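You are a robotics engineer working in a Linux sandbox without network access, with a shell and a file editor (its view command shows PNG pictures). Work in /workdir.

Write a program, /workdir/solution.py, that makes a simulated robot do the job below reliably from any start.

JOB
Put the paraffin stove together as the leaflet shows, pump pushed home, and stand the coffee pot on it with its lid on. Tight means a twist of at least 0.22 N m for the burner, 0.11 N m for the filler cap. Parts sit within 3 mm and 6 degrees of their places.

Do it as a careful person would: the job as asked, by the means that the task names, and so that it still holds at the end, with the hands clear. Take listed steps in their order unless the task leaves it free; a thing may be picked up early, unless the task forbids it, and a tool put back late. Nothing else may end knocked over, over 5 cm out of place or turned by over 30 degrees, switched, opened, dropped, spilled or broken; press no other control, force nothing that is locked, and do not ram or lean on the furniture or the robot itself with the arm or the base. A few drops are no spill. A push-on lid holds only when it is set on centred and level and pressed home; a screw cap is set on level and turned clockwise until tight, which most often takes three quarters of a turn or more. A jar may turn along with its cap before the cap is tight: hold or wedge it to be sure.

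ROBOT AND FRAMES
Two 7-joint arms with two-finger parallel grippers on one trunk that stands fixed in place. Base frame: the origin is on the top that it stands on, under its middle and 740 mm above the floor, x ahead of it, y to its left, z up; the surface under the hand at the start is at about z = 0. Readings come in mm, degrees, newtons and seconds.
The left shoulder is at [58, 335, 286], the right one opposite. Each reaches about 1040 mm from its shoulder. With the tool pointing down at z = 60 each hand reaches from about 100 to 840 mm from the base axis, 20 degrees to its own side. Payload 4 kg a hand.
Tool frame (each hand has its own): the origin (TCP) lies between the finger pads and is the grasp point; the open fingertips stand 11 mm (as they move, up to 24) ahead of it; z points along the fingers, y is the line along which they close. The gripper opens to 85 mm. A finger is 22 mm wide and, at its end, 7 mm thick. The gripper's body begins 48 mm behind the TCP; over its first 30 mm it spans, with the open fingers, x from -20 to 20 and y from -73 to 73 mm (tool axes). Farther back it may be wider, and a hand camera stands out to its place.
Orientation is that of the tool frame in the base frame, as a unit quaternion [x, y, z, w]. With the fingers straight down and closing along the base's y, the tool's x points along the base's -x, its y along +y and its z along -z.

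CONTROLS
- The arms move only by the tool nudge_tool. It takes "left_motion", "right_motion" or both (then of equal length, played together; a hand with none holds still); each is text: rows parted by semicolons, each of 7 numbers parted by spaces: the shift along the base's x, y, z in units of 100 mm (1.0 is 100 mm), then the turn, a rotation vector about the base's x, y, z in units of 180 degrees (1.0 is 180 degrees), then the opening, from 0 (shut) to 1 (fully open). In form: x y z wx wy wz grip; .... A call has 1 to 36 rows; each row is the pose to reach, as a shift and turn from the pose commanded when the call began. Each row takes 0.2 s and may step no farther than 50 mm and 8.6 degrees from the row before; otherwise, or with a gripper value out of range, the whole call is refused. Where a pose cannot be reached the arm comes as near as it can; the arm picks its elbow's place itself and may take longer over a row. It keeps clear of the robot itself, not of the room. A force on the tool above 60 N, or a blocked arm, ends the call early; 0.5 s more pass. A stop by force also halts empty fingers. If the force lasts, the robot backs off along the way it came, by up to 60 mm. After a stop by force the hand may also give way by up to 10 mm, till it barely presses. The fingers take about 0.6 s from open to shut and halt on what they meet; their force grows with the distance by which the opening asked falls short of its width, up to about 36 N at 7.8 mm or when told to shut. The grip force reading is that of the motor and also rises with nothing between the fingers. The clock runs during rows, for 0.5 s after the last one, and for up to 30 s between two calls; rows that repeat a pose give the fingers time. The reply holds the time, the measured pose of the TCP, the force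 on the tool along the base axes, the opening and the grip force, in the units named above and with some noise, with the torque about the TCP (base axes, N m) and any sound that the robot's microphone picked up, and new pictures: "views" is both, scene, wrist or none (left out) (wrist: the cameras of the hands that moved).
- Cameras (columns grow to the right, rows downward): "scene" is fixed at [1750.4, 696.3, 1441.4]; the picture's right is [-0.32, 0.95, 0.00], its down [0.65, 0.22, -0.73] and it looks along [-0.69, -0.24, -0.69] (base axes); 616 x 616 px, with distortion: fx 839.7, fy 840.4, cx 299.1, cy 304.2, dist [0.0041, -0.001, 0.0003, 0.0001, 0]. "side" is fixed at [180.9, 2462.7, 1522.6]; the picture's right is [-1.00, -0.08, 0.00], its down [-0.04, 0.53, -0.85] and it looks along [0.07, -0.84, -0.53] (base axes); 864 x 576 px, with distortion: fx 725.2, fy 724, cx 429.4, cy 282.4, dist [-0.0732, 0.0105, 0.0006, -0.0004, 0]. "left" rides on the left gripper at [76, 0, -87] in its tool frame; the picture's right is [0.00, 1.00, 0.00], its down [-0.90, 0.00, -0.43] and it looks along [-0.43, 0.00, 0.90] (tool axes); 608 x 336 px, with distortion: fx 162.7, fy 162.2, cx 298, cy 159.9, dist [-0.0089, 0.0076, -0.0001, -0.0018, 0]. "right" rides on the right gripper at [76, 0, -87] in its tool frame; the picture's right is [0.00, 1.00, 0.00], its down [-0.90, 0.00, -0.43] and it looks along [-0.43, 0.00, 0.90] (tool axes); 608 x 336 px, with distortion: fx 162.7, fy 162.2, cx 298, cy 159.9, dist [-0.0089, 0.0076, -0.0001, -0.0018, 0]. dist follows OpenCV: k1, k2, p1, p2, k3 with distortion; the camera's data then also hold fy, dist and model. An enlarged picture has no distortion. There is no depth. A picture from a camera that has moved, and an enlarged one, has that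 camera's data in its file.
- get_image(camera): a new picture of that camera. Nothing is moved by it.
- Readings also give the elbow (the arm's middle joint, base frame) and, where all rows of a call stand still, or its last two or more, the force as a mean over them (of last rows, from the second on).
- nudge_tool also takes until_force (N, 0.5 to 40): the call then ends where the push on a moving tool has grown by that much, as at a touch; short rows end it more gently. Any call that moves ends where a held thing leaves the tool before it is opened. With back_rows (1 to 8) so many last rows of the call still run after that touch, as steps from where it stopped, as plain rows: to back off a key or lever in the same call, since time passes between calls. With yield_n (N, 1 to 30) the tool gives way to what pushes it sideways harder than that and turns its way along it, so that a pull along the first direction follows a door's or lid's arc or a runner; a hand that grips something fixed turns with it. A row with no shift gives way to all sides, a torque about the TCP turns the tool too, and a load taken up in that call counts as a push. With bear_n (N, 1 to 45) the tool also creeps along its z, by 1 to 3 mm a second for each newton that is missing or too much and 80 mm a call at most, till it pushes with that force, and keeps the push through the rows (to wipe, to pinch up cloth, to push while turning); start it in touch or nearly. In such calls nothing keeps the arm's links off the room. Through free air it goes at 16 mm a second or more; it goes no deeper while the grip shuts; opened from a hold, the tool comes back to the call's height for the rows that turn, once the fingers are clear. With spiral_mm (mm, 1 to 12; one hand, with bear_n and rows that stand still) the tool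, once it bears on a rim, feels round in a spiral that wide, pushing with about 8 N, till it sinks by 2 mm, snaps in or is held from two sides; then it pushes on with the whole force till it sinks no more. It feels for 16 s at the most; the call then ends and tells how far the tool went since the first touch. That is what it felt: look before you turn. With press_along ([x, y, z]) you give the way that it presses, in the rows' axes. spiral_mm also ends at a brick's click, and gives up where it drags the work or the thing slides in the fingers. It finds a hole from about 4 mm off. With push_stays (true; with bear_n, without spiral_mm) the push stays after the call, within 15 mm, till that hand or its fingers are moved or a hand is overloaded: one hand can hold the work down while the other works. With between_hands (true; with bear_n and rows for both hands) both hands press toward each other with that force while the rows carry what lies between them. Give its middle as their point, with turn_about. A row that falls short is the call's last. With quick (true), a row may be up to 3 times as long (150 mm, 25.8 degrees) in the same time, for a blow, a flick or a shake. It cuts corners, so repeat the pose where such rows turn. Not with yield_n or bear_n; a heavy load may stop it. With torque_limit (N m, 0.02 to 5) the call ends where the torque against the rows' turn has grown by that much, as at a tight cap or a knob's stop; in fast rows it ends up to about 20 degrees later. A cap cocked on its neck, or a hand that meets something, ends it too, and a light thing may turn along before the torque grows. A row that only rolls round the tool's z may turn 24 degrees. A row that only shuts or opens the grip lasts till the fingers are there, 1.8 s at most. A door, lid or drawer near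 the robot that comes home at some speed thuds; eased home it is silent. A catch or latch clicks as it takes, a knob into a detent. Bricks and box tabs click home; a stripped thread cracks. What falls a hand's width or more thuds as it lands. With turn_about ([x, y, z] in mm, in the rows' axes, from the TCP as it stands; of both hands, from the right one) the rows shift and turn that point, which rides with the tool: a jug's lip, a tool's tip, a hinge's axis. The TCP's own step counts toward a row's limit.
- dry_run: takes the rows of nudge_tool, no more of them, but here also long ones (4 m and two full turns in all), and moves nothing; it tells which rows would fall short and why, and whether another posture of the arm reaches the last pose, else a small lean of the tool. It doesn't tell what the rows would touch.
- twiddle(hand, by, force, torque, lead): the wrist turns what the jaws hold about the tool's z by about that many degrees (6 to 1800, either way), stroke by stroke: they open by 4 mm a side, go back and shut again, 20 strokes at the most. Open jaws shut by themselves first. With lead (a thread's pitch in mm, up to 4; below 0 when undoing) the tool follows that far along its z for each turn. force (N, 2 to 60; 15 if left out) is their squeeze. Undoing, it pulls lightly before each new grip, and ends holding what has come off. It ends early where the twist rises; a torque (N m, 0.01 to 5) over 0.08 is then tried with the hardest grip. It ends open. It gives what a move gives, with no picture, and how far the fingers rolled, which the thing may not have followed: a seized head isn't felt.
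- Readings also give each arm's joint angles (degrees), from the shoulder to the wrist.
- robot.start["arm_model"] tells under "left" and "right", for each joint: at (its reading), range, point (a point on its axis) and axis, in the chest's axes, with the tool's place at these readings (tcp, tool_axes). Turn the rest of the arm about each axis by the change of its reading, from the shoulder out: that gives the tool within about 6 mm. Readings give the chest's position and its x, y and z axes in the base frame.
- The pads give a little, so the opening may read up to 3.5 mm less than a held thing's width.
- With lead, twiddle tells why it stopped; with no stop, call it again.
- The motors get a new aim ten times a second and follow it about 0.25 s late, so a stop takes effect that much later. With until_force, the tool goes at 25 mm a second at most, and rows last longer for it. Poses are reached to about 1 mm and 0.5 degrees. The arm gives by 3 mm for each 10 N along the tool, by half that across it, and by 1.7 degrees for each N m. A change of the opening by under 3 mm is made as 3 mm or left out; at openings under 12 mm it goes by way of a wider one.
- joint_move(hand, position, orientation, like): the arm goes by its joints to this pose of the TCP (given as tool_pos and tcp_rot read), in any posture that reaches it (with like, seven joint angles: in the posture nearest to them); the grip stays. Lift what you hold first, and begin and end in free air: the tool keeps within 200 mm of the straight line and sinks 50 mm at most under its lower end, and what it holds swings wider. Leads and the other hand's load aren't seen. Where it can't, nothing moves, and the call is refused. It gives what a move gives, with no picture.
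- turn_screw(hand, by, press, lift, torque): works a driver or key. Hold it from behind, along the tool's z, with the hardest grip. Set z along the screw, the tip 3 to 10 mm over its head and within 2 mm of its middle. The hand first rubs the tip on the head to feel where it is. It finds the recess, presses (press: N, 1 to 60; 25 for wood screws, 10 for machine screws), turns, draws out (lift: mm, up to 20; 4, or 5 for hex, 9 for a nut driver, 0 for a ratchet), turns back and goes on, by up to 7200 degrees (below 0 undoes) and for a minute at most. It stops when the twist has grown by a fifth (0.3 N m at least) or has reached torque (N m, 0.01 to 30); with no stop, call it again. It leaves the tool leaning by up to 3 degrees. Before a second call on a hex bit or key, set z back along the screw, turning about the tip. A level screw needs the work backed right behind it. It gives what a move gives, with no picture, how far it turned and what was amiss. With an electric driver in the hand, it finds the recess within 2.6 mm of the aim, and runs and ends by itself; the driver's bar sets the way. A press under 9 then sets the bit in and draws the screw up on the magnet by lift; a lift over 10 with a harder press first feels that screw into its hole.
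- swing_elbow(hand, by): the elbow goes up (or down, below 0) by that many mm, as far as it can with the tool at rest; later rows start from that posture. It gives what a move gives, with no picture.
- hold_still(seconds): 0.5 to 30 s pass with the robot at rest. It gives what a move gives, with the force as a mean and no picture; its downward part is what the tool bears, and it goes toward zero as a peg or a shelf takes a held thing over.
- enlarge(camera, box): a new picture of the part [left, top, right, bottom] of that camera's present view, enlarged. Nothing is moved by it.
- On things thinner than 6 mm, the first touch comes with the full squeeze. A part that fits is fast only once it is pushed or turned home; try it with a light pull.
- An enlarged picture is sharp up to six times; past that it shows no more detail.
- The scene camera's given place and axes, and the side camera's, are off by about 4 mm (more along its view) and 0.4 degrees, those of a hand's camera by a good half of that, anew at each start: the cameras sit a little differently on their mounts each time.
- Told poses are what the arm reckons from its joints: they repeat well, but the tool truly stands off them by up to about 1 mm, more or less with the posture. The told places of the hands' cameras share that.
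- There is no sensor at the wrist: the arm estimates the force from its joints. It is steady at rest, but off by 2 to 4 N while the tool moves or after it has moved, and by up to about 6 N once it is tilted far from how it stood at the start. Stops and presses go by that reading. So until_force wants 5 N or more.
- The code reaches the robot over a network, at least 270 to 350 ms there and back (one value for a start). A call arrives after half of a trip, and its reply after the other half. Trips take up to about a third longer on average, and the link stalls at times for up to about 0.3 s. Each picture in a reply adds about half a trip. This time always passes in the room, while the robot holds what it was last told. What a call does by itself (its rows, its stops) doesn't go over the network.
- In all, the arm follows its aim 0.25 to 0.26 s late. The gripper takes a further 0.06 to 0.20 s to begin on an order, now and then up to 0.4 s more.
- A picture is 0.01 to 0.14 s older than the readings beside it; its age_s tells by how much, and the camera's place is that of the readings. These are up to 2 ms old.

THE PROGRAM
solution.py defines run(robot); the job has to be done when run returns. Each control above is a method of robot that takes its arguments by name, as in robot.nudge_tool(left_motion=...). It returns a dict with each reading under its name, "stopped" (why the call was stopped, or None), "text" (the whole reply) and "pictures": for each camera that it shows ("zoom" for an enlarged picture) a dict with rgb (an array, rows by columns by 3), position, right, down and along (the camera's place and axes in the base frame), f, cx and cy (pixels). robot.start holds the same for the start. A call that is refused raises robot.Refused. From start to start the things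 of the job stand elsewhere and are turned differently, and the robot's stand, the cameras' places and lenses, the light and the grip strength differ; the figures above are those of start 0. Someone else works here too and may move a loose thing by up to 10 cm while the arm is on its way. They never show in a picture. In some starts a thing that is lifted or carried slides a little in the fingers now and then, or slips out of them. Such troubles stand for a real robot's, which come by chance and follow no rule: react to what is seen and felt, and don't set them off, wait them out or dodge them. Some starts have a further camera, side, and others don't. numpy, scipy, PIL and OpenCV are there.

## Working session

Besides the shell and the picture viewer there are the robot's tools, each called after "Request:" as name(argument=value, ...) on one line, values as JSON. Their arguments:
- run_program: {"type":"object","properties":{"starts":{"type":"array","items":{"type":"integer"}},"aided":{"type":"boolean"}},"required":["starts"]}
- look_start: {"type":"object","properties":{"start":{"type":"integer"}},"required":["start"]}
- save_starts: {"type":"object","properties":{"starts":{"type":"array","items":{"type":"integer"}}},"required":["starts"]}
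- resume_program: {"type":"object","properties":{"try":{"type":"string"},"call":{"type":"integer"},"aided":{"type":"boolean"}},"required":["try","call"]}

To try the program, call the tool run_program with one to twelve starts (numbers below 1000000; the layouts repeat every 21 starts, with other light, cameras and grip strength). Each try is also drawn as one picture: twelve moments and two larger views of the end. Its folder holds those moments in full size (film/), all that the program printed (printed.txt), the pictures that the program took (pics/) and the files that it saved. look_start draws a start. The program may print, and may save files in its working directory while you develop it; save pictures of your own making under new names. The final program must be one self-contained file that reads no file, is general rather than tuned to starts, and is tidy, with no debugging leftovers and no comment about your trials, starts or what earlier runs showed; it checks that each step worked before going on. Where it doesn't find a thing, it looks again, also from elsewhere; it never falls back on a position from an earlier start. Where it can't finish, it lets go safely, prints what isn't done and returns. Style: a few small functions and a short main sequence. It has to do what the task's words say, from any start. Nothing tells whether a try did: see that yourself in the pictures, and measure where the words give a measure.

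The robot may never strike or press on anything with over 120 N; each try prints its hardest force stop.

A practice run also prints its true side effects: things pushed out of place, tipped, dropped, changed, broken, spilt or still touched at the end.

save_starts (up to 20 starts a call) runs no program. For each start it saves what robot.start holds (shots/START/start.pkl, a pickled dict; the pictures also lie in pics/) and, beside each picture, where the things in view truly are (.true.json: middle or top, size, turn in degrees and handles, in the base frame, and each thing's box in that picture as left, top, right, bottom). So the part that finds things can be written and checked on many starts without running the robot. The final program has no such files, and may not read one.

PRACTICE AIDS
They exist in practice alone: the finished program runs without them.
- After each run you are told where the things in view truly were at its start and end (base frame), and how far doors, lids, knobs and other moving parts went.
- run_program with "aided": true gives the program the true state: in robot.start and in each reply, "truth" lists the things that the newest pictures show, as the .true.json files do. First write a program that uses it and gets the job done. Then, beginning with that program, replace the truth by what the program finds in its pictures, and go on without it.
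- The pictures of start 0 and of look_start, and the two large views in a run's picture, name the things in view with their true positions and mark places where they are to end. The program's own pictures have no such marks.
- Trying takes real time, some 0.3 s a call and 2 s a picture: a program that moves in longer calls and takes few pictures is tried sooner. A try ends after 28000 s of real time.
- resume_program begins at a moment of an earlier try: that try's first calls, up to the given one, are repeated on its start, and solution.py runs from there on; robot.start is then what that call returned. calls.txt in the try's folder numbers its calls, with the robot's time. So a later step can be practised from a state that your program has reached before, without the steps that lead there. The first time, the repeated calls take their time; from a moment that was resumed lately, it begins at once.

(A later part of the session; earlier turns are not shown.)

```bash
cd /workdir; cat dev/motion.py dev/parts.py
```

```text
# ---------------------------------------------------------------- the arms

DOWN = frame(R=np.diag([-1.0, 1, -1]))
FULL = 85.0
JOINT_LIMITS = np.array([(-168, 168), (-120, 120), (-1, 1), (14, 141), (-168, 168), (-113, 113), (-168, 168)])


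class Failed(Exception):
    """A step could not be done."""


def fingertip(opening):
    """How far the fingertips stand ahead of the TCP."""
    return np.sqrt(57.15 ** 2 - (opening / 2 - 5.5) ** 2) - 32.85


def hand_spheres(opening):
    """The gripper, its camera and the wrist as rows of x, y, z, radius in the tool frame."""
    tip, y = fingertip(opening), opening / 2
    finger = [(x, y + 3.5, tip - z, 3.5) for x in (-8, 0, 8) for z in (3, 11, 19)]
    finger += [(x, y + r, tip - z, r) for x in (-4, 4) for z, r in ((28, 8), (38, 10), (52, 13))]
    finger += [(0, 0.6 * y + 27, -48, 14), (0, 27, -65, 20), (0, 53, -68, 20), (0, 40, -92, 26)]
    finger += [(78, 12, -99, 20), (78, 34, -99, 20)]
    body = [(0, 0, -68, 22), (0, 0, -112, 42), (50, 0, -120, 28), (0, 0, -165, 62)]
    body += [(0, 0, z, 48) for z in (-220, -265, -310)]
    return np.array(finger + [(x, -y, z, r) for x, y, z, r in finger] + body, float)


@cache
def finger_shape(opening):
    """The fingers and the palm, as far as they block the hand's camera."""
    tip, y = fingertip(opening), opening / 2
    finger = np.vstack([box(-11.5, 11.5, y - 0.5, y + 8, tip - 1, tip + 0.5), box(-14, 14, y - 0.5, y + 14, tip - 38, tip - 20)])
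    link = np.vstack([box(-13, 13, y + 1, y + 24, tip - 50, tip - 39), box(-15, 15, 14, 66, -84, -72)])
    mirror = np.array([1, -1, 1])
    return Shape([finger, finger * mirror, link, link * mirror, box(-21, 21, -40, 40, -90, -54)], step=50)


def ball_points(spheres):
    a = np.arange(60)
    z = 1 - (2 * a + 1) / 60
    ball = np.c_[np.sqrt(1 - z * z) * np.cos(2.4 * a), np.sqrt(1 - z * z) * np.sin(2.4 * a), z]
    return (spheres[:, None, :3] + spheres[:, None, 3:] * ball).reshape(-1, 3)


def chain(a, b, radius, count):
    return np.c_[np.linspace(a, b, count), np.full(count, radius)]


def beyond(value, start, scale):
    return np.maximum(0, value - start) / scale


class Arm:
    """The geometry of one arm. A posture is a row of seven joint angles, signed alike for both arms;
    planned postures keep the elbow straight above the line from the shoulder to the wrist."""

    def __init__(self, cell, side):
        model = cell.reading["arm_model"][side]
        points = np.array([*model["point"], model["tcp"]]) + cell.reading["chest position"]
        self.cell, self.side, self.shoulder = cell, side, np.r_[points[0, :2], points[1, 2]]
        self.upper, self.fore, self.length = norm(np.diff(points[[1, 3, 5, 7]], axis=0), axis=1)
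        self.outward = np.sign(self.shoulder[1])
        self.signs = np.where([1, 0, 1, 0, 1, 0, 1], self.outward, 1) * [-1, 1, 1, 1, 1, 1, 1]
        self.held, self.in_hand, self.width = None, None, 0

    def read(self, name):
        return np.array(self.cell.reading[f"{self.side}_{name}"], float)

    @property
    def pose(self):
        return frame(self.read("tool_pos"), Rot.from_quat(self.read("tcp_rot")).as_matrix())

    @property
    def posture(self):
        return self.read("joint angles") * self.signs

    @property
    def opening(self):
        return min(FULL, float(self.read("opening")))

    @property
    def other(self):
        return next(hand for hand in self.cell.hands if hand is not self)

    def forward(self, postures):
        """Elbow, wrist and tool pose for each posture."""
        upper = Rot.from_euler("ZYZ", postures[:, :3], degrees=True)
        fore = upper * Rot.from_euler("YZ", postures[:, 3:5], degrees=True)
        tool = fore * Rot.from_euler("YZ", postures[:, 5:] + [0, 180], degrees=True)
        elbow = self.shoulder + self.upper * upper.apply(Z)
        wrist = elbow + self.fore * fore.apply(Z)
        poses = np.tile(np.eye(4), (len(postures), 1, 1))
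        poses[:, :3, :3], poses[:, :3, 3] = tool.as_matrix(), wrist + self.length * tool.apply(Z)
        return elbow, wrist, poses

    def inverse(self, poses):
        """The posture for each tool pose; it lies outside the joint limits where the pose is out of reach."""
        x, y, z = (poses[:, :3, 3] - self.length * poses[:, :3, 2] - self.shoulder).T
        bend = np.arccos(np.clip((x * x + y * y + z * z - self.upper ** 2 - self.fore ** 2) / (2 * self.upper * self.fore), -1, 1))
        lift = np.arctan2(np.hypot(x, y), z) - np.arctan2(self.fore * np.sin(bend), self.upper + self.fore * np.cos(bend))
        bearing = np.arctan2(y, x)
        M = Rot.from_euler("ZY", np.c_[bearing, lift + bend]).as_matrix().transpose(0, 2, 1) @ poses[:, :3, :3]
        side = np.where(M[:, 0, 2] < -0.4 * np.abs(M[:, 1, 2]), -1, 1)
        roll, spin = np.arctan2(side * M[:, 1, 2], side * M[:, 0, 2]), np.arctan2(-side * M[:, 2, 1], side * M[:, 2, 0])
        return np.degrees(np.c_[bearing, lift, 0 * lift, bend, roll, side * np.arccos(np.clip(M[:, 2, 2], -1, 1)), spin])

    def strain(self, postures):
        """How awkward each posture is; infinite where it can't be taken."""
        bearing, _, _, bend, _, wrist, spin = np.abs(postures).T
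        strain = (beyond(-bend, -45, 15) + beyond(bend, 128, 8) + beyond(-wrist, -28, 10) + beyond(wrist, 102, 8)
                  + beyond(spin, 125, 30) + beyond(bearing, 100, 25))
        return np.where(((postures > JOINT_LIMITS[:, 0]) & (postures < JOINT_LIMITS[:, 1])).all(1), strain, np.inf)

    def spheres(self, postures, opening, load=False):
        """The hand, (with load) what it holds, and the arm, as spheres in the base frame for each posture."""
        local = hand_spheres(opening)
        if load and self.held:
            skin = thinned(apply(self.in_hand, self.held.shape.skin), 14)
            local = np.vstack([local, np.c_[skin, np.full(len(skin), 5)]])
        elbow, wrist, poses = self.forward(postures)
        arm = [wrist + f * (elbow - wrist) for f in (0.2, 0.4, 0.6, 0.8, 1)]
        arm += [elbow + f * (self.shoulder - elbow) for f in (0.15, 0.3, 0.45, 0.6)]
        centres = local[:, :3] @ poses[:, :3, :3].transpose(0, 2, 1) + poses[:, None, :3, 3]
        return np.concatenate([centres, np.stack(arm, 1)], 1), np.r_[local[:, 3], np.full(len(arm), 52)]

    def body_points(self, *tools):
        """Points on the arm as it stands now, or with its tool in each of the given poses."""
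        centres, radii = self.spheres(self.inverse(np.array(tools)) if tools else self.posture[None], self.opening, True)
        return ball_points(np.vstack([part for c in centres for part in (np.c_[c, radii], chain(c[-1], self.shoulder, 52, 5))]))

    def clearance(self, postures, obstacles, opening=None, load=False):
        """The least gap (mm, up to 40) to the obstacles and the wall in each posture; below 0 where it meets the table."""
        centres, radii = self.spheres(postures, self.opening if opening is None else opening, load)
        gaps = np.empty(centres.shape[:2])
        for group in (radii < 15, radii >= 15):
            gaps[:, group] = obstacles.query(centres[:, group], distance_upper_bound=radii[group].max() + 40)[0]
        if self.cell.wall is not None:
            gaps = np.minimum(gaps, self.cell.wall[2] - centres[..., :2] @ self.cell.wall[:2])
        height = centres[..., 2] - radii
        gaps = np.minimum(gaps - radii, np.where(radii > 4, height, np.where(height < 0.5, -1, 40)))
        return np.minimum(gaps.min(1), 40)

    def raised(self, posture, height):
        """The posture with the tool at least this high, as far as the arm allows."""
        _, (wrist,), (pose,) = self.forward(posture[None])
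        x, y, z = wrist - self.shoulder
        z = min(620, z + max(0, height - pose[2, 3]))
        scale = min(1, np.sqrt(max((self.upper + self.fore - 25) ** 2 - z * z, 1)) / np.hypot(x, y))
        result = self.inverse((frame(self.shoulder + [scale * x, scale * y, z] - wrist) @ pose)[None])[0]
        if np.abs(result - posture)[[4, 6]].max() > 100:
            result[4:] = posture[4:]
        return np.clip(result, *JOINT_LIMITS.T)

    def route(self, goal):
        """Postures along a clear way from the present one to the goal, or None."""
        obstacles = self.cell.obstacles(extra=self.other.body_points())
        start, ends = self.posture, np.array([self.posture, goal])
        at_ends, places = self.clearance(ends, obstacles, load=True), self.forward(ends)[2][:, :3, 3]

        def clear(corners, wanted=12):
            postures = sweep(corners, [2, 2, 2, 2, 3.5, 3.5, 8])
            from_ends = norm(self.forward(postures)[2][:, None, :3, 3] - places, axis=2)
            near_ends = (at_ends - 1 - (wanted < 20) * at_ends.clip(0) / 3 + wanted * from_ends / 200).min(1)
            return (self.clearance(postures, obstacles, load=True) >= np.minimum(wanted, near_ends)).all()

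        ways = [[start, goal]] + [[start, self.raised(start, z), self.raised(goal, z), goal] for z in (160, 230, 300, 370, 440, 520)]
        return next((way for wanted in (30, 15) for way in ways if clear(way, wanted)), None) or explore(start, goal, clear)


def sweep(corners, steps):
    """Postures along straight lines between the given ones, no further apart than the steps."""
    lines = [np.linspace(a, b, int(np.abs((b - a) / steps).max()) + 2)[1:] for a, b in zip(corners, corners[1:])]
    return np.vstack([corners[0], *lines])


def explore(start, goal, clear):
    """A way between two postures, from trees of random steps that grow from both until they meet, or None."""
    trees, random, weights = ([[start]], [[goal]]), np.random.default_rng(0), [1, 1, 0, 1, 0.5, 0.5, 0.2]
    for i in range(600):
        aim = random.uniform((-120, -30, 0, 30, -80, 15, -160), (120, 60, 0, 135, 80, 110, 160))
        branch = min(trees[i % 2], key=lambda way: norm((way[-1] - aim) * weights))
        tip = branch[-1] + (aim - branch[-1]) * min(1, random.uniform(5, 50) / norm((aim - branch[-1]) * weights))
        if clear([branch[-1], tip]):
            trees[i % 2].append(branch + [tip])
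            nearest = min(trees[1 - i % 2], key=lambda way: norm((way[-1] - tip) * weights))
            if clear([tip, nearest[-1]]):
                rest, way = (branch + [tip] + nearest[::-1])[::-1 if i % 2 else 1], [start]
                while len(rest) > 1:
                    rest = rest[next((k for k in range(len(rest) - 1, 1, -1) if clear([rest[0], rest[k]])), 1):]
                    way.append(rest[0])
                return way
    return None


class Hand(Arm):
    """An arm's moves, its gripper and its camera. Its duty (parked, watching, holding) lasts until it moves."""

    def __init__(self, cell, side):
        super().__init__(cell, side)
        picture = cell.reading["pictures"][side]
        self.mount, self.duty, self.aim, self.grip = np.eye(4), None, self.pose, FULL
        self.camera = inv(self.pose) @ View(picture, self.mount).told
        self.f, self.centre, self.size = picture["f"], np.array([picture["cx"], picture["cy"]]), np.array(picture["rgb"].shape[1::-1])

    def command(self, control, **arguments):
        """Any call that moves this hand. Gives why it was stopped, or None."""
        before = self.pose
        stopped = self.cell.call(control, **arguments)["stopped"]
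        self.duty, self.aim = None, self.pose
        if self.held:
            self.held.pose = self.pose @ self.in_hand
            if self.opening < max(0.5 * self.width, self.width - 8):
                thing, self.held = self.held, None
                thing.pose, thing.lost = between(before, self.pose, 0.5) @ self.in_hand, True
                thing.pose[2, 3] = 0
                raise Failed(f"the {thing.kind} slipped out of the fingers")
        return stopped

    def play(self, poses, **options):
        """One call of rows. Gives why it was stopped, or None."""
        here = self.aim
        rows = [(*(T[:3, 3] - here[:3, 3]) / 100, *Rot.from_matrix(T[:3, :3] @ here[:3, :3].T).as_rotvec() / np.pi, self.grip / FULL) for T in poses]
        options[f"{self.side}_motion"] = "; ".join(" ".join(f"{v:.5f}" for v in row) for row in rows)
        stopped = self.command("nudge_tool", **options)
        if not stopped and "bear_n" not in options:
            self.aim = poses[-1]
        return stopped

    def move(self, goal, step=30, **options):
        """A straight move, with rows of about that many mm. Gives why it was stopped, or None."""
        distance, angle = apart(self.aim, goal)
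        count = min(36, int(max(distance / step, angle / 6)) + 1)
        return self.play([between(self.aim, goal, (i + 1) / count) for i in range(count)], **options)

    def settle(self, goal, step=30):
        """A straight move in free air."""
        for _ in range(3):
            if self.move(goal, step):
                raise Failed(f"the {self.side} hand was stopped on its way")
            distance, angle = apart(self.pose, goal)
            if distance < 1.2 and angle < 0.8:
                break
            self.aim = self.pose

    def take_posture(self, goal):
        """Goes to a posture by a clear way. Gives whether it got there."""
        way = self.route(goal)
        if way is None:
            return False
        corners = way[:1] + [after for before, after in zip(way, way[1:]) if np.abs(after - before).max() > 0.3]
        postures = sweep(corners, [50, 40, 60, 50, 70, 60, 170])[1:]
        for posture, pose in zip(postures, self.forward(postures)[2] if len(postures) else ()):
            try:
                stopped = self.command("joint_move", hand=self.side, position=pose[:3, 3].tolist(), like=(posture * self.signs).tolist(),
                                       orientation=Rot.from_matrix(pose[:3, :3]).as_quat().tolist())
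            except self.cell.robot.Refused:
                return False
            if stopped:
                raise Failed(f"the {self.side} hand was stopped on its way")
            self.aim = pose
        return True

    def travel(self, goal):
        if not self.take_posture(self.inverse(goal[None])[0]):
            raise Failed(f"the {self.side} arm found no clear way")

        if opening != self.grip:
            self.grip = opening
            self.play([self.aim])

    def park(self, insist=True):
        """Takes the hand high up and outward, as far aside as the wall allows; the other one first, if need be."""
        if self.duty == "parked":
            return
        postures = np.array([(self.outward * bearing, -5, 0, 60, 0, 105, 0) for bearing in (60, 45, 30, 15, 0, -15, -30)], float)
        roomy = self.clearance(postures, self.cell.obstacles(), FULL) >= 39
        if any(self.take_posture(posture) for posture in postures[roomy][:2]):
            self.duty = "parked"
        elif insist:
            self.other.park(False)
            self.park(False)
        else:
            raise Failed(f"the {self.side} arm found no way aside")

    def picture(self, box):
        reply = self.cell.call("enlarge", camera=self.side, box=[int(v) for v in box])
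        view = View(reply["pictures"]["zoom"], self.mount)
        for hand in self.cell.hands:
            fingers = finger_shape(round(hand.opening))
            view.blockers.append((fingers, hand.pose))
            view.fingers += [apply(hand.pose, piece) for piece in fingers.pieces if hand is self]
        return view

    def zoom(self, points, margin=8):
        """An enlarged picture that holds the points, with a margin in mm."""
        local = apply(inv(self.pose @ self.camera @ self.mount), points)
        depth = np.maximum(local[:, 2:], 30)
        pixels = self.centre + self.f * local[:, :2] / depth
        low, high = (pixels - self.f * margin / depth).min(0), (pixels + self.f * margin / depth).max(0)
        half = self.size / 2 * np.clip(((high - low) / self.size).max(), 1 / 6, 1)
        middle = np.clip((low + high) / 2, half, self.size - half)
        return self.picture([*(middle - half), *(middle + half)])

    def go_see(self, point, distance, slant, seen=(), ignored=(), across=0 * X, busy=None):
        """Points the camera at a point from about slant degrees off the vertical, unlike the views already seen and
        square to the direction across. It keeps out of the other arm's way, or of the points that are busy."""
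        aim = apply(self.camera, distance * unit(np.array([0, -0.28, 1])))
        poses = np.array([frame(point) @ turn(Z, yaw) @ turn(Y, lean) @ DOWN @ frame(-aim)
                          for lean in range(-65, 56, 10) for yaw in range(0, 360, 15)])
        postures, cameras = self.inverse(poses), poses @ self.camera
        rays = unit(cameras[:, :3, 3] - point)
        cost = self.strain(postures) + np.abs(np.degrees(np.arccos(rays[:, 2])) - slant) / 12 + tilt(poses) / 60
        cost += np.abs(postures - self.posture).max(1) / 200 + 8 * (rays @ across) ** 2
        for view in seen:
            cost += np.maximum(0, 2 * cameras[:, :3, 0] @ view.told[:3, 0]) + 3 * np.exp((rays @ unit(view.told[:3, 3] - point) - 1) / 0.1)
        arm = self.other.body_points()
        sight = point + rays[:, None] * np.arange(35, distance, 10)[:, None]
        cost += 6 * (self.cell.obstacles(*ignored, extra=arm).query(sight, distance_upper_bound=20)[0].min(1) < 14)
        cost[self.clearance(postures, self.cell.obstacles(extra=arm if busy is None else busy), load=True) < 25] = np.inf
        return any(self.take_posture(postures[i]) for i in np.argsort(cost)[:4] if np.isfinite(cost[i]))


class Cell:
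    """The robot's latest readings and what is known of the things around it."""

    def __init__(self, robot):
        self.robot, self.reading = robot, dict(robot.start)
        self.things, self.wall = [], None
        self.hands = [Hand(self, side) for side in ("left", "right")]
        trunk = [chain((0, 0, 20), (0, 0, 100), 55, 4), chain((-40, 0, 110), (50, 0, 110), 35, 4), chain((0, 0, 100), (-100, 0, 820), 30, 30)]
        trunk += [chain(hand.shoulder * [1, 1, 0], hand.shoulder, 52, 12) for hand in self.hands]
        self.trunk = ball_points(np.vstack(trunk))

    def call(self, control, **arguments):
        reply = getattr(self.robot, control)(**arguments)
        self.reading.update(reply)
        return reply

    def the(self, kind):
        return next(thing for thing in self.things if thing.kind == kind)

    def obstacles(self, *ignored, extra=None):
        ignored += tuple(hand.held for hand in self.hands)
        clouds = [apply(t.pose, t.shape.skin) for t in self.things if t not in ignored and not t.lost]
        return cKDTree(np.vstack([self.trunk, *clouds] + ([] if extra is None else [extra])))
# ---------------------------------------------------------------- the stove's parts (mm)

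SOCKETS = [turn(Z, angle) @ shift(91) for angle in (60, 180, 300)]
FILLER_STUD = shift(-23.9, -45.7)
SPINS = np.array([turn(Z, angle) for angle in range(0, 360, 15)])
TUBE = shift(z=38) @ turn(Y, 90)


def tank_shape():
    """The pump's tube points along x."""
    body = lathe((73.6, 2.9), (81.7, 19), (81.7, 49.7), (75.7, 62), (58, 70), (10, 77), n=48)
    centre = [lathe((8.4, 70), (8.4, 90)), lathe((4.85, 90), (4.85, 103), (3.85, 104), n=16)]
    filler = [lathe((11, 65), (11, 78)), lathe((4.85, 78), (4.85, 87), (3.85, 88), n=16)]
    pieces = [body, *centre, *(apply(FILLER_STUD, piece) for piece in filler), apply(TUBE, lathe((11.2, 70), (11.2, 94)))]
    pieces += [apply(socket, box(-8.2, 8.2, -5.3, 5.3, 2, 58)) for socket in SOCKETS]
    return Shape(pieces, [apply(TUBE, lathe((9, 94.01))), *(apply(socket, oblong(-6.6, 6.6, -3.6, 3.6, 58)) for socket in SOCKETS)])


def turned_shape(*profiles, rims=(), step=1):
    """A round thing, from the profiles of its pieces and the (radius, height) of further rims."""
    sides = 48 if max(profiles[0])[0] > 50 else 32
    return Shape([lathe(*profile, n=sides) for profile in profiles], [lathe(rim) for rim in rims], step, symmetric=True)


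def pump_shape():
    """From the leather at the origin along z to the knob."""
    return turned_shape([(6.9, 0), (6.9, 10.4)], [(2.4, 10.4), (2.4, 78.5)], [(4.7, 50.6), (6.9, 56.6), (6.9, 67)],
                        [(11.4, 67), (11.4, 74.5)], [(8.3, 78.5), (9.8, 80), (9.8, 94.5), (8.3, 96)])


def burner_shape():
    return turned_shape([(10.3, 0), (10.3, 15)], [(23.5, 35.7), (23.5, 43.8)], [(23.5, 43.8), (23.5, 50)],
                        [(7, 40), (7, 55.8), (5.6, 58)], rims=[(21.5, 50)])


def leg_shape():
    """The foot is at the origin and the arm points along -x."""
    return Shape([plate([(-4.8, 0), (4.8, 0), (4.8, 164), (-1.9, 164), (-4.8, 159)], 3.8),
                  plate([(-55.9, 148.7), (-55.9, 156.2), (0, 156.2), (0, 145.6)], 3.4),
                  plate([(-11.4, 146.3), (-4.6, 138.8), (0, 150), (-11.4, 150)], 3.0),
                  plate([(-6.8, 156), (-1.9, 163.8), (0, 156)], 3.0)], step=1)


def pot_shape():
    """The handle points along x."""
    handle = [(44, 0, 76.7), (85, 0, 77.9), (92.7, 0, 48), (88.2, 0, 34), (58, 0, 24)]
    spout = [((-58, 0, 32.3), 9.9), ((-76, 0, 46.7), 7.4), ((-82, 0, 71.8), 5.8), ((-95.6, 0, 88.4), 4.2)]
    pieces = [lathe((55.2, 0.5), (60.8, 5.1), (60.8, 35.6), (40.4, 90.5), n=48)]
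    pieces += [rod(a, b, 5.1) for a, b in zip(handle, handle[1:])] + [rod(a, b, ra, rb) for (a, ra), (b, rb) in zip(spout, spout[1:])]
    return Shape(pieces)


def lid_shape():
    return turned_shape([(38, 0), (38, 9.5)], [(44.1, 9.5), (44.1, 11), (30, 18), (8, 23)], [(4.5, 20), (4.5, 30)],
                        [(11, 30), (11, 37.9), (7.9, 41)])


def stand_shape():
    return Shape([box(-39.7, 39.7, -74.8, 74.8, 0, 10.3)] + [box(14.5, 34.5, y - 8.5, y + 8.5, 10.3, 44.5) for y in (-50, 0, 50)])


LEG_PLACES = [shift(23.9, y, 18) @ turn(Y, -3) for y in (-50, 0, 50)]
SHAPES = {
    "tank": tank_shape(), "pump": pump_shape(), "burner": burner_shape(), "leg": leg_shape(), "pot": pot_shape(), "lid": lid_shape(),
    "filler cap": turned_shape([(13.3, 0), (13.55, 9), (13.55, 17.2), (5, 18)]),
    "spirit cup": turned_shape([(25.2, 0), (25.2, 13.7)], rims=[(22.3, 13.7)]),
    "small cap": turned_shape([(11, 0), (11, 19), (10, 20.1)], rims=[(10, 20.11)]),
    "large cap": turned_shape([(19.6, 0), (19.6, 22.5), (18, 26.2), (3, 28)]),
    "ring": turned_shape([(80.1, 0), (80.1, 8)], rims=[(34.1, 8)], step=1.5),
    "peg": turned_shape([(27.2, 0), (27.2, 10.2)], [(4.5, 10.2), (4.5, 22)]),
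    "leg stand": stand_shape(),
    "pump rest": Shape([box(-50, 50, -20, 20, 0, 5)]),
    "leaflet": Shape([np.vstack([box(-210, 210, -97, 97, 0, 1), box(-210, 210, 0, 60, 264, 265)])], step=6),
}


class Thing:
    """Something on the table or on the stove. It is lost while its pose is only a guess."""

    def __init__(self, kind, pose):
        self.kind, self.shape, self.lost = kind, SHAPES[kind], False
        self.rest_at(pose)

    def rest_at(self, pose):
        self.pose, self.level = pose, pose[2, 3]

    def missed(self):
        self.lost = True
        return Failed(f"the {self.kind} is not where it was")

    @property
    def corners(self):
        return apply(self.pose, self.shape.corners)

    @property
    def middle(self):
        return apply(self.pose, self.shape.middle)

    def variants(self, pose):
        """The poses in which the thing is the same as in this one."""
        return pose @ SPINS if self.shape.symmetric else pose[None]
```

```bash
cd /workdir; cat dev/look.py dev/plan.py dev/manip.py
```

```text
# ---------------------------------------------------------------- keeping track of things

SEEN = 0.33
STANDING, HELD, FREE = (3, 3, 0.5, 0, 0, 3), (4, 1, 3, 1, 5, 1), (3, 3, 3, 4, 4, 4)


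def among_things(cell, thing, views):
    """The views, with the other things as what may hide this one."""
    views = [copy(view) for view in views]
    for view in views:
        others = [t for t in cell.things if t is not thing and not t.lost and view.within(view.project(t.corners), -30).any()]
        view.blockers = view.blockers + [(t.shape, t.pose) for t in others]
    return views


def locate(cell, thing, views, guess, moves, spread, about, slack=2):
    """Fits the thing to the views, from the guess and from the best of its moves, which lie about slack mm apart.
    The moves and the spread are in the axes of the pose "about". Gives whether the thing was seen."""
    views = among_things(cell, thing, views)
    starts = [guess] + search(thing.shape, about @ moves @ inv(about) @ guess, views, slack, 3)
    fits = [refine(thing.shape, pose, views, spread, slack + 1, about=about) for pose in starts]
    pose, score = max(fits, key=lambda fit: fit[1] + 0.02 * (fit is fits[0]))
    log(f"   located {thing.kind} {score:.2f} {show(pose)} moved {show(inv(thing.pose) @ pose)}", np.round([f[1] for f in fits], 2))  # dev
    keep(thing.kind, views, [(thing.shape, pose)])  # dev
    if score > SEEN:
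        thing.pose = pose
    return score > SEEN


def recheck(cell, thing, views):
    """Finds a thing close to where it stood. Gives whether it is there."""
    upright = tilt(thing.pose) < 1
    moves = grid(8, 8) if upright and thing.shape.symmetric else product(grid(8, 8), turns(Z, 12, 2))
    guess = shift(z=thing.level - thing.pose[2, 3]) @ thing.pose
    return locate(cell, thing, views, guess, moves, STANDING if upright else (2, 2, 1, 2, 2, 3), frame(thing.middle))


def look_in_hand(hand, views):
    thing = hand.held
    moves = product(grid(x=14, z=14), turns(Y, 24, 1.5 if thing.kind in ("leg", "pump") else 4))
    if not locate(hand.cell, thing, views, thing.pose, moves, HELD, hand.pose):
        raise Failed(f"the {thing.kind} can't be made out in the fingers")
    hand.in_hand = inv(hand.pose) @ thing.pose


def calibrate(hand):
    """Finds how the camera truly sits on the hand, from views of the tank all round."""
    cell, tank, views = hand.cell, hand.cell.the("tank"), []
    hand.other.park()
    for slant in (35, 35, 35, 10):
        if hand.go_see(tank.middle, 290, slant, views, [tank]):
            views.append(hand.zoom(tank.corners))
    for reach in (6, 2):
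        tank.pose, score = refine(tank.shape, tank.pose, among_things(cell, tank, views), (3, 3, 0, 0, 0, 2), reach, hand.mount)
    log("   mount", show(hand.mount), "tank", show(tank.pose), round(score, 2), len(views))  # dev
    keep("cal", views, [(tank.shape, tank.pose)])  # dev


def watch(hand, thing, base, point, busy=None):
    """Finds the base anew and gives views of the thing by it, from this hand and, from the side, from the other.
    Each camera's views are brought into line with the base."""
    cell, other = hand.cell, hand.other
    if other.duty not in ("holding", "watching") and other.go_see(point, 260, 55, (), [thing, base], hand.pose[:3, 0], busy):
        other.duty = "watching"
    pairs = [[h.zoom(np.vstack([thing.corners, point])), h.zoom(base.corners)] for h in cell.hands if h is hand or h.duty == "watching"]
    if not recheck(cell, base, sum(pairs, [])) and other.duty != "holding":
        raise base.missed()
    for pair in pairs if len(pairs) > 1 else ():
        pair[0].mount = pair[1].mount = pair[0].mount.copy()
        refine(base.shape, base.pose, among_things(cell, base, pair), np.zeros(6), 2, pair[0].mount)
    return [pair[0] for pair in pairs]
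# ---------------------------------------------------------------- choosing grasps

Grasp = namedtuple("Grasp", "pose width cost")
LEANS = (0, -12, 12, -24, 24, -36, 36, -48, 48)
HOVER, GAPE = 70, 20


def pinches(width, places, leans=LEANS, depth=9, floor=-np.inf):
    """Grasps from above each place and closing along its y, leaned about that line. The fingers reach depth
    past the place, less where they would come below the floor."""
    grasps = []
    for place in places:
        for lean in leans:
            c, s = np.cos(np.radians(lean)), abs(np.sin(np.radians(lean)))
            rise = max(0, floor - (place[2, 3] - depth * c - 11 * s))
            grasps.append(Grasp(shift(z=rise) @ place @ turn(Y, lean) @ DOWN @ shift(z=depth - fingertip(width)), width, (lean / 25) ** 2))
    return grasps


def both_ways(*places):
    return [place @ turn(Z, angle) for place in places for angle in (0, 180)]


def socket_holds(*sockets):
    """Grasps that hold the tank by a leg's socket, leaned away from it."""
    places = [socket @ shift(6, 0, 48) for socket in sockets]
    return [g._replace(pose=g.pose @ turn(Z, angle), cost=g.cost / 4) for g in pinches(10.6, places, range(0, 61, 12)) for angle in (0, 180)]


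GRASPS = {
    "pump": pinches(19.6, both_ways(shift(z=87) @ turn(Y, -90)), depth=7),
    "filler cap": pinches(27, [shift(z=12)], floor=3),
    "spirit cup": pinches(50.5, [shift(z=10)], floor=2),
    "burner": pinches(47, [shift(z=43)], LEANS + (-60, 60, -72, 72)),
    "small cap": pinches(22, [shift(z=20)], floor=9),
    "large cap": pinches(39.3, [shift(z=21)], floor=10),
    "leg": pinches(4, both_ways(shift(-3, 0, 150))),
    "ring": pinches(46, both_ways(shift(57) @ turn(Z, 90) @ shift(z=10)), floor=1.5),
    "pot": pinches(2, both_ways(*(turn(Z, a) @ shift(43, 0, 82) @ turn(Y, -20) @ turn(Z, 90) for a in (60, 90, 120, 150, 210, 240, 270, 300)))),
    "lid": pinches(22, [shift(z=35)], floor=25),
}


def reaching(tools):
    """The poses that a hand passes as it comes to a grasp along its fingers."""
    return [tools @ shift(z=-back) for back in (HOVER, 35, 12, 0)]


def lifting(tools):
    return reaching(tools) + [shift(z=25) @ tools, shift(z=60) @ tools]


def way_costs(hand, way, obstacles, opening):
    """How bad each of several ways is; way[k][i] is the k-th pose of the i-th of them."""
    stages = np.array([hand.inverse(poses) for poses in way])
    cost = np.max([hand.strain(postures) for postures in stages], 0) + (tilt(way[0]) / 45) ** 2
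    cost[(np.ptp(stages, axis=0) > [50, 50, 50, 50, 50, 50, 150]).any(1) | (way[0][:, 2, 2] > -0.15)] = np.inf
    gap = np.where(np.isfinite(cost), 40.0, 0)
    for postures in stages[::-1]:
        if (ok := gap > 0.5).any():
            gap[ok] = np.minimum(gap[ok], hand.clearance(postures[ok], obstacles, opening))
    return np.where(gap > 0.5, cost + 6 / (1 + np.abs(gap)), np.inf)


def grasp_costs(hand, thing, pose, grasps, way, obstacles):
    """For each grasp on the thing in that pose: how bad it is along the way, and the best pose for the tool."""
    tools = product(thing.variants(pose), np.array([grasp.pose for grasp in grasps]))
    opening = max(grasp.width for grasp in grasps) + GAPE
    cost = way_costs(hand, way(tools), obstacles, opening).reshape(-1, len(grasps)) + [grasp.cost for grasp in grasps]
    return cost.min(0), tools[cost.argmin(0) * len(grasps) + np.arange(len(grasps))]


def seat_costs(hand, thing, step, grasps):
    """For each grasp: how bad it is for the step, the tool's pose at the seat, and the other hand's grasp on the tank."""
    cell, base = hand.cell, hand.cell.the(step.base)
    goal, holds = base.pose @ step.seat, [(0, None)]

    def way(tools):
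        poses = reaching(tools) + [frame(step.entry * part * goal[:3, 2]) @ tools for part in (0.5, 1)] + [hover(step, goal) @ tools]
        return poses + [tools @ turn(Z, angle) for angle in (40, 80, 120) if step.torque]

    if step.holds:
        cost, tools = grasp_costs(hand.other, base, base.pose, step.holds, reaching, cell.obstacles(thing))
        if step.torque:
            above = cKDTree(ball_points(chain(apply(goal, 150 * Z), apply(goal, 400 * Z), 75, 6)))
            cost += (40 - hand.other.clearance(hand.other.inverse(tools), above, GAPE)) / 10
        holds = [(cost[i], step.holds[i]) for i in np.argsort(cost)[:6] if np.isfinite(cost[i])]
    best = [(np.inf, None, None)] * len(grasps)
    for hold_cost, hold in holds:
        holder = hold and hand.other.body_points(base.pose @ hold.pose, base.pose @ hold.pose @ shift(z=-HOVER))
        cost, tools = grasp_costs(hand, thing, goal, grasps, way, cell.obstacles(thing, extra=holder))
        if step.torque:
            cost[tilt(tools) > 5 + 30 * (hand.held is thing)] = np.inf
        best = [min(old, (c + hold_cost, tool, hold), key=lambda option: option[0]) for old, c, tool in zip(best, cost, tools)]
    return best


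def hover(step, goal, height=32):
    """The shift from a seat to where the part waits before it."""
    return frame((step.entry + 7) * goal[:3, 2] + height * Z)


def free_spots(cell, thing):
    """Poses in which the thing could stand on the table, clear of the others and among them."""
    hull = ConvexHull([t.middle[:2] for t in cell.things] + [hand.shoulder[:2] for hand in cell.hands])
    places = shift(380) @ grid(260, 420, step=20)
    places = places[(places[:, :2, 3] @ hull.equations[:, :2].T + hull.equations[:, 2]).max(1) < 0]
    poses = product(places, SPINS[:1] if thing.shape.symmetric else SPINS[::4])
    skin = thinned(thing.shape.skin, 15)
    room = cell.obstacles(thing).query(skin @ poses[:, :3, :3].transpose(0, 2, 1) + poses[:, None, :3, 3], distance_upper_bound=70)[0].min(1)
    order = np.argsort(norm(poses[:, :2, 3] - [380, 0], axis=1) / 12 - np.minimum(room, 60))
    poses = poses[order][room[order] > 15]
    return poses[np.sort(np.unique(np.c_[poses[:, :2, 3] // 100, poses[:, :2, 0].round(2)], axis=0, return_index=True)[1])][:14]


def choose(cell, thing, step):
    """The hand and the grasp to take the thing with, the tool's pose for it, and the spot (or None) where it has
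    to be set down in between, so as to be taken anew."""
    grasps, obstacles = GRASPS[thing.kind], cell.obstacles(thing)
    first = {hand: grasp_costs(hand, thing, thing.pose, grasps, lifting, obstacles) for hand in cell.hands}
    last = {hand: np.array([option[0] for option in seat_costs(hand, thing, step, grasps)]) for hand in cell.hands}
    plans = [(first[hand][0] + last[hand], hand, None) for hand in cell.hands]
    if thing.kind not in ("pump", "leg") and min(plan[0].min() for plan in plans) > 8:
        for spot in free_spots(cell, thing):
            there = {hand: grasp_costs(hand, thing, spot, grasps, lifting, obstacles)[0] for hand in cell.hands}
            onward = min((there[hand] + last[hand]).min() for hand in cell.hands)
            plans += [(first[hand][0] + there[hand] + onward + 3, hand, spot) for hand in cell.hands]
    cost, hand, spot = min(plans, key=lambda plan: plan[0].min())
    log("plan", thing.kind, hand.side, round(cost.min(), 1), "grasp", cost.argmin(), "first", round(first[hand][0][cost.argmin()], 1), None if spot is None else spot[:2, 3])  # dev
    if not np.isfinite(cost.min()):
        raise Failed(f"neither hand can take the {thing.kind} to its place")
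    return hand, grasps[cost.argmin()], first[hand][1][cost.argmin()], spot
# ---------------------------------------------------------------- taking and placing

def close_on(hand, thing, tool, grasp):
    """From the hover, goes on to the grasp and shuts the fingers."""
    hand.grip = grasp.width + GAPE
    hand.settle(tool @ shift(z=-30))
    blocked = hand.move(tool, 5, until_force=12)
    if not blocked:
        hand.set_grip(0)
    if blocked or abs(hand.opening - grasp.width) > max(1.2, min(3, grasp.width / 3)):
        let_go(hand, grasp.width)
        raise thing.missed()


def pick(hand, thing, grasp, tool):
    hold = inv(thing.pose) @ tool
    hand.other.park()
    hand.set_grip(FULL)
    hand.travel(tool @ shift(z=-HOVER))
    if not recheck(hand.cell, thing, [hand.zoom(thing.corners, 12)]):
        raise thing.missed()
    close_on(hand, thing, thing.pose @ hold, grasp)
    hand.held, hand.in_hand, hand.width = thing, inv(hand.pose) @ thing.pose, hand.opening
    hand.settle(shift(z=60) @ hand.aim, 10)


def let_go(hand, width=None):
    hand.held = None
    hand.set_grip(min(FULL, (width or hand.opening) + GAPE))
    hand.settle(hand.aim @ shift(z=-HOVER), 15)


def grasp_now(hand):
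    return [Grasp(inv(hand.in_hand), hand.width, 0)]


def set_down(hand, spot):
    """Stands the held thing on the table."""
    thing = hand.held
    (cost,), (tool,) = grasp_costs(hand, thing, spot, grasp_now(hand), lifting, hand.cell.obstacles())
    spot = tool @ hand.in_hand
    hand.travel(shift(z=60) @ tool)
    hand.settle(shift(z=25) @ tool)
    look_in_hand(hand, [hand.zoom(thing.corners, 15)])
    hand.settle(shift(z=8) @ spot @ inv(hand.in_hand))
    hand.move(shift(z=-3) @ spot @ inv(hand.in_hand), 2, until_force=6)
    let_go(hand)
    thing.rest_at(spot)


def bring(hand, step):
    """Carries the held part to just before its seat. Gives the seat as the part will meet it, and the hold on the tank."""
    cell, thing, base = hand.cell, hand.held, hand.cell.the(step.base)
    (cost, tool, hold), = seat_costs(hand, thing, step, grasp_now(hand))
    if not np.isfinite(cost):
        raise Failed(f"the {thing.kind} can't be brought to its place as it is held")
    goal = tool @ hand.in_hand
    seat = inv(base.pose) @ goal
    hand.other.park()
    hand.travel(hover(step, goal) @ tool)
    busy = hand.body_points(hand.pose, tool, tool @ shift(z=-HOVER))
    look_in_hand(hand, watch(hand, thing, base, apply(goal, step.entry * Z), busy))
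    return seat, hold


def line_up(hand, step, seat):
    """Moves the part before its seat, and looks, until it is in line with it. Gives the tool's pose at the seat."""
    thing, base = hand.held, hand.cell.the(step.base)
    for _ in range(4):
        goal = base.pose @ seat
        tool = goal @ inv(hand.in_hand)
        hand.settle(hover(step, goal, 0) @ tool)
        look_in_hand(hand, watch(hand, thing, base, apply(goal, step.entry * Z)))
        distance, angle = apart(tool, base.pose @ seat @ inv(hand.in_hand))
        if distance < 2.5 and angle < 1.5:
            break
    goal = base.pose @ seat
    hand.settle(frame((step.entry + 3) * goal[:3, 2]) @ goal @ inv(hand.in_hand))
    return goal @ inv(hand.in_hand)


def steady(hand, base, hold):
    """Takes hold of the tank."""
    tool = base.pose @ hold.pose
    hand.set_grip(hold.width + GAPE)
    hand.travel(tool @ shift(z=-HOVER))
    close_on(hand, base, tool, hold)
    hand.duty = "holding"


def shortfall(hand, tool, way):
    return (hand.pose[:3, 3] - tool[:3, 3]) @ way


def lower(hand, step, tool, way):
    """Sets the part on its seat, feeling for the way in where it meets an edge."""
    hand.move(frame(-step.past * way) @ tool, 2, until_force=9)
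    log("   lowered", round(shortfall(hand, tool, way), 2))  # dev
    if shortfall(hand, tool, way) > step.slack and hand.held.shape.symmetric:
        hand.play([hand.aim] * 3, bear_n=10, spiral_mm=3, press_along=(-way).tolist())
        log("   spiralled", round(shortfall(hand, tool, way), 2))  # dev
    if shortfall(hand, tool, way) > step.slack:
        raise Failed(f"the {step.kind} didn't go in")


def push_home(hand, step, tool, way):
    """Pushes the pump in, step by step, until the hands have come as close together as it takes."""
    holder = hand.other.pose
    hand.move(frame(12 * way) @ tool, 3, until_force=25)
    for _ in range(20):
        short = shortfall(hand, tool, way) - shortfall(hand.other, holder, way)
        force = hand.read("contact_force") @ way
        log("   push", round(short, 1), round(force, 1))  # dev
        if force > 48 or (short < 1 and force > 12):
            break
        hand.move(frame(-3 * way) @ hand.aim, 2)
    hand.move(frame(max(0, force) / 1.4 * way) @ hand.aim, 3)


def screw(hand, step, tool, way):
    """Starts the thread with the part as it is held, then takes it squarely and turns it until it is tight."""
    thing, width = hand.held, hand.width
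    axis, start = frame((tool @ hand.in_hand)[:3, 3]), hand.aim
    hand.play([shift(z=-0.2 * i) @ axis @ turn(Z, -8 * i) @ inv(axis) @ start for i in range(1, 12)], torque_limit=0.6)
    square = thing.variants(tool @ hand.in_hand) @ GRASPS[thing.kind][0].pose
    square = min(square, key=lambda pose: apart(pose, tool)[1])
    height, hand.held, tight = max(0, shortfall(hand, tool, way)), None, 0
    hand.set_grip(width + 12)
    for _ in range(30):
        hand.settle(shift(z=height) @ square)
        stopped = hand.command("twiddle", hand=hand.side, by=120, lead=1.5, torque=step.torque, force=20)
        log("   twiddled", round(height, 2), hand.posture[6].round(), stopped)  # dev
        hand.grip = width + 12
        height, tight = max(0, height - 0.5), tight + 1 if stopped else 0
        if tight == 2:
            break
    else:
        raise Failed(f"the {thing.kind} doesn't come tight")
    hand.aim = hand.pose


def press_lid(hand, step, tool, way):
    lower(hand, step, tool, way)
    for _ in range(3):
        hand.move(frame(-4 * way) @ hand.aim, 1)
        log("   pressed", round(shortfall(hand, tool, way), 2), hand.read("contact_force"))  # dev
    hand.move(tool)


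def screw_on(hand, step, tool, way):
    lower(hand, step, tool, way)
    screw(hand, step, tool, way)


def inspect(hand, thing, step):
    """Checks that the part sits in its place."""
    cell, base = hand.cell, hand.cell.the(step.base)
    views = watch(hand, thing, base, apply(base.pose @ step.seat, step.entry * Z))
    goal = base.pose @ step.seat
    moves = grid(6, 6, 14) if step.kind != "pump" else grid(14, 14, 4)
    thing.lost = not locate(cell, thing, views, goal, moves, FREE, frame(apply(goal, thing.shape.middle)))
    off = inv(goal) @ thing.pose
    distance = norm(apply(off, thing.shape.middle) - thing.shape.middle)
    angle = tilt(off) if thing.shape.symmetric else apart(off, np.eye(4))[1]
    log(f"== {thing.kind} off {distance:.1f} mm {angle:.1f} deg", show(off))  # dev
    thing.rest_at(thing.pose)
    if LAX: return  # dev
    if thing.lost or distance > 2.5 or angle > 5:
        raise Failed(f"the {thing.kind} doesn't sit in its place")


def install(hand, step):
    """Fits the part that the hand holds."""
    cell, thing, base = hand.cell, hand.held, hand.cell.the(step.base)
    seat, hold = bring(hand, step)
    tool = line_up(hand, step, seat)
    if hold:
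        steady(hand.other, base, hold)
        tool = line_up(hand, step, seat)
    step.finish(hand, step, tool, (base.pose @ seat)[:3, 2])
    let_go(hand, hand.width)
    thing.pose = base.pose @ seat
    if hold:
        let_go(hand.other)
    inspect(hand, thing, step)
    if step.base == "tank" and step.kind != "ring":
        base.shape = base.shape.joined(thing.shape, inv(base.pose) @ thing.pose if LAX else step.seat)
        cell.things.remove(thing)
    elif step.kind == "ring":
        thing.rest_at(frame(thing.pose[:3, 3], base.pose[:3, :3]))
```

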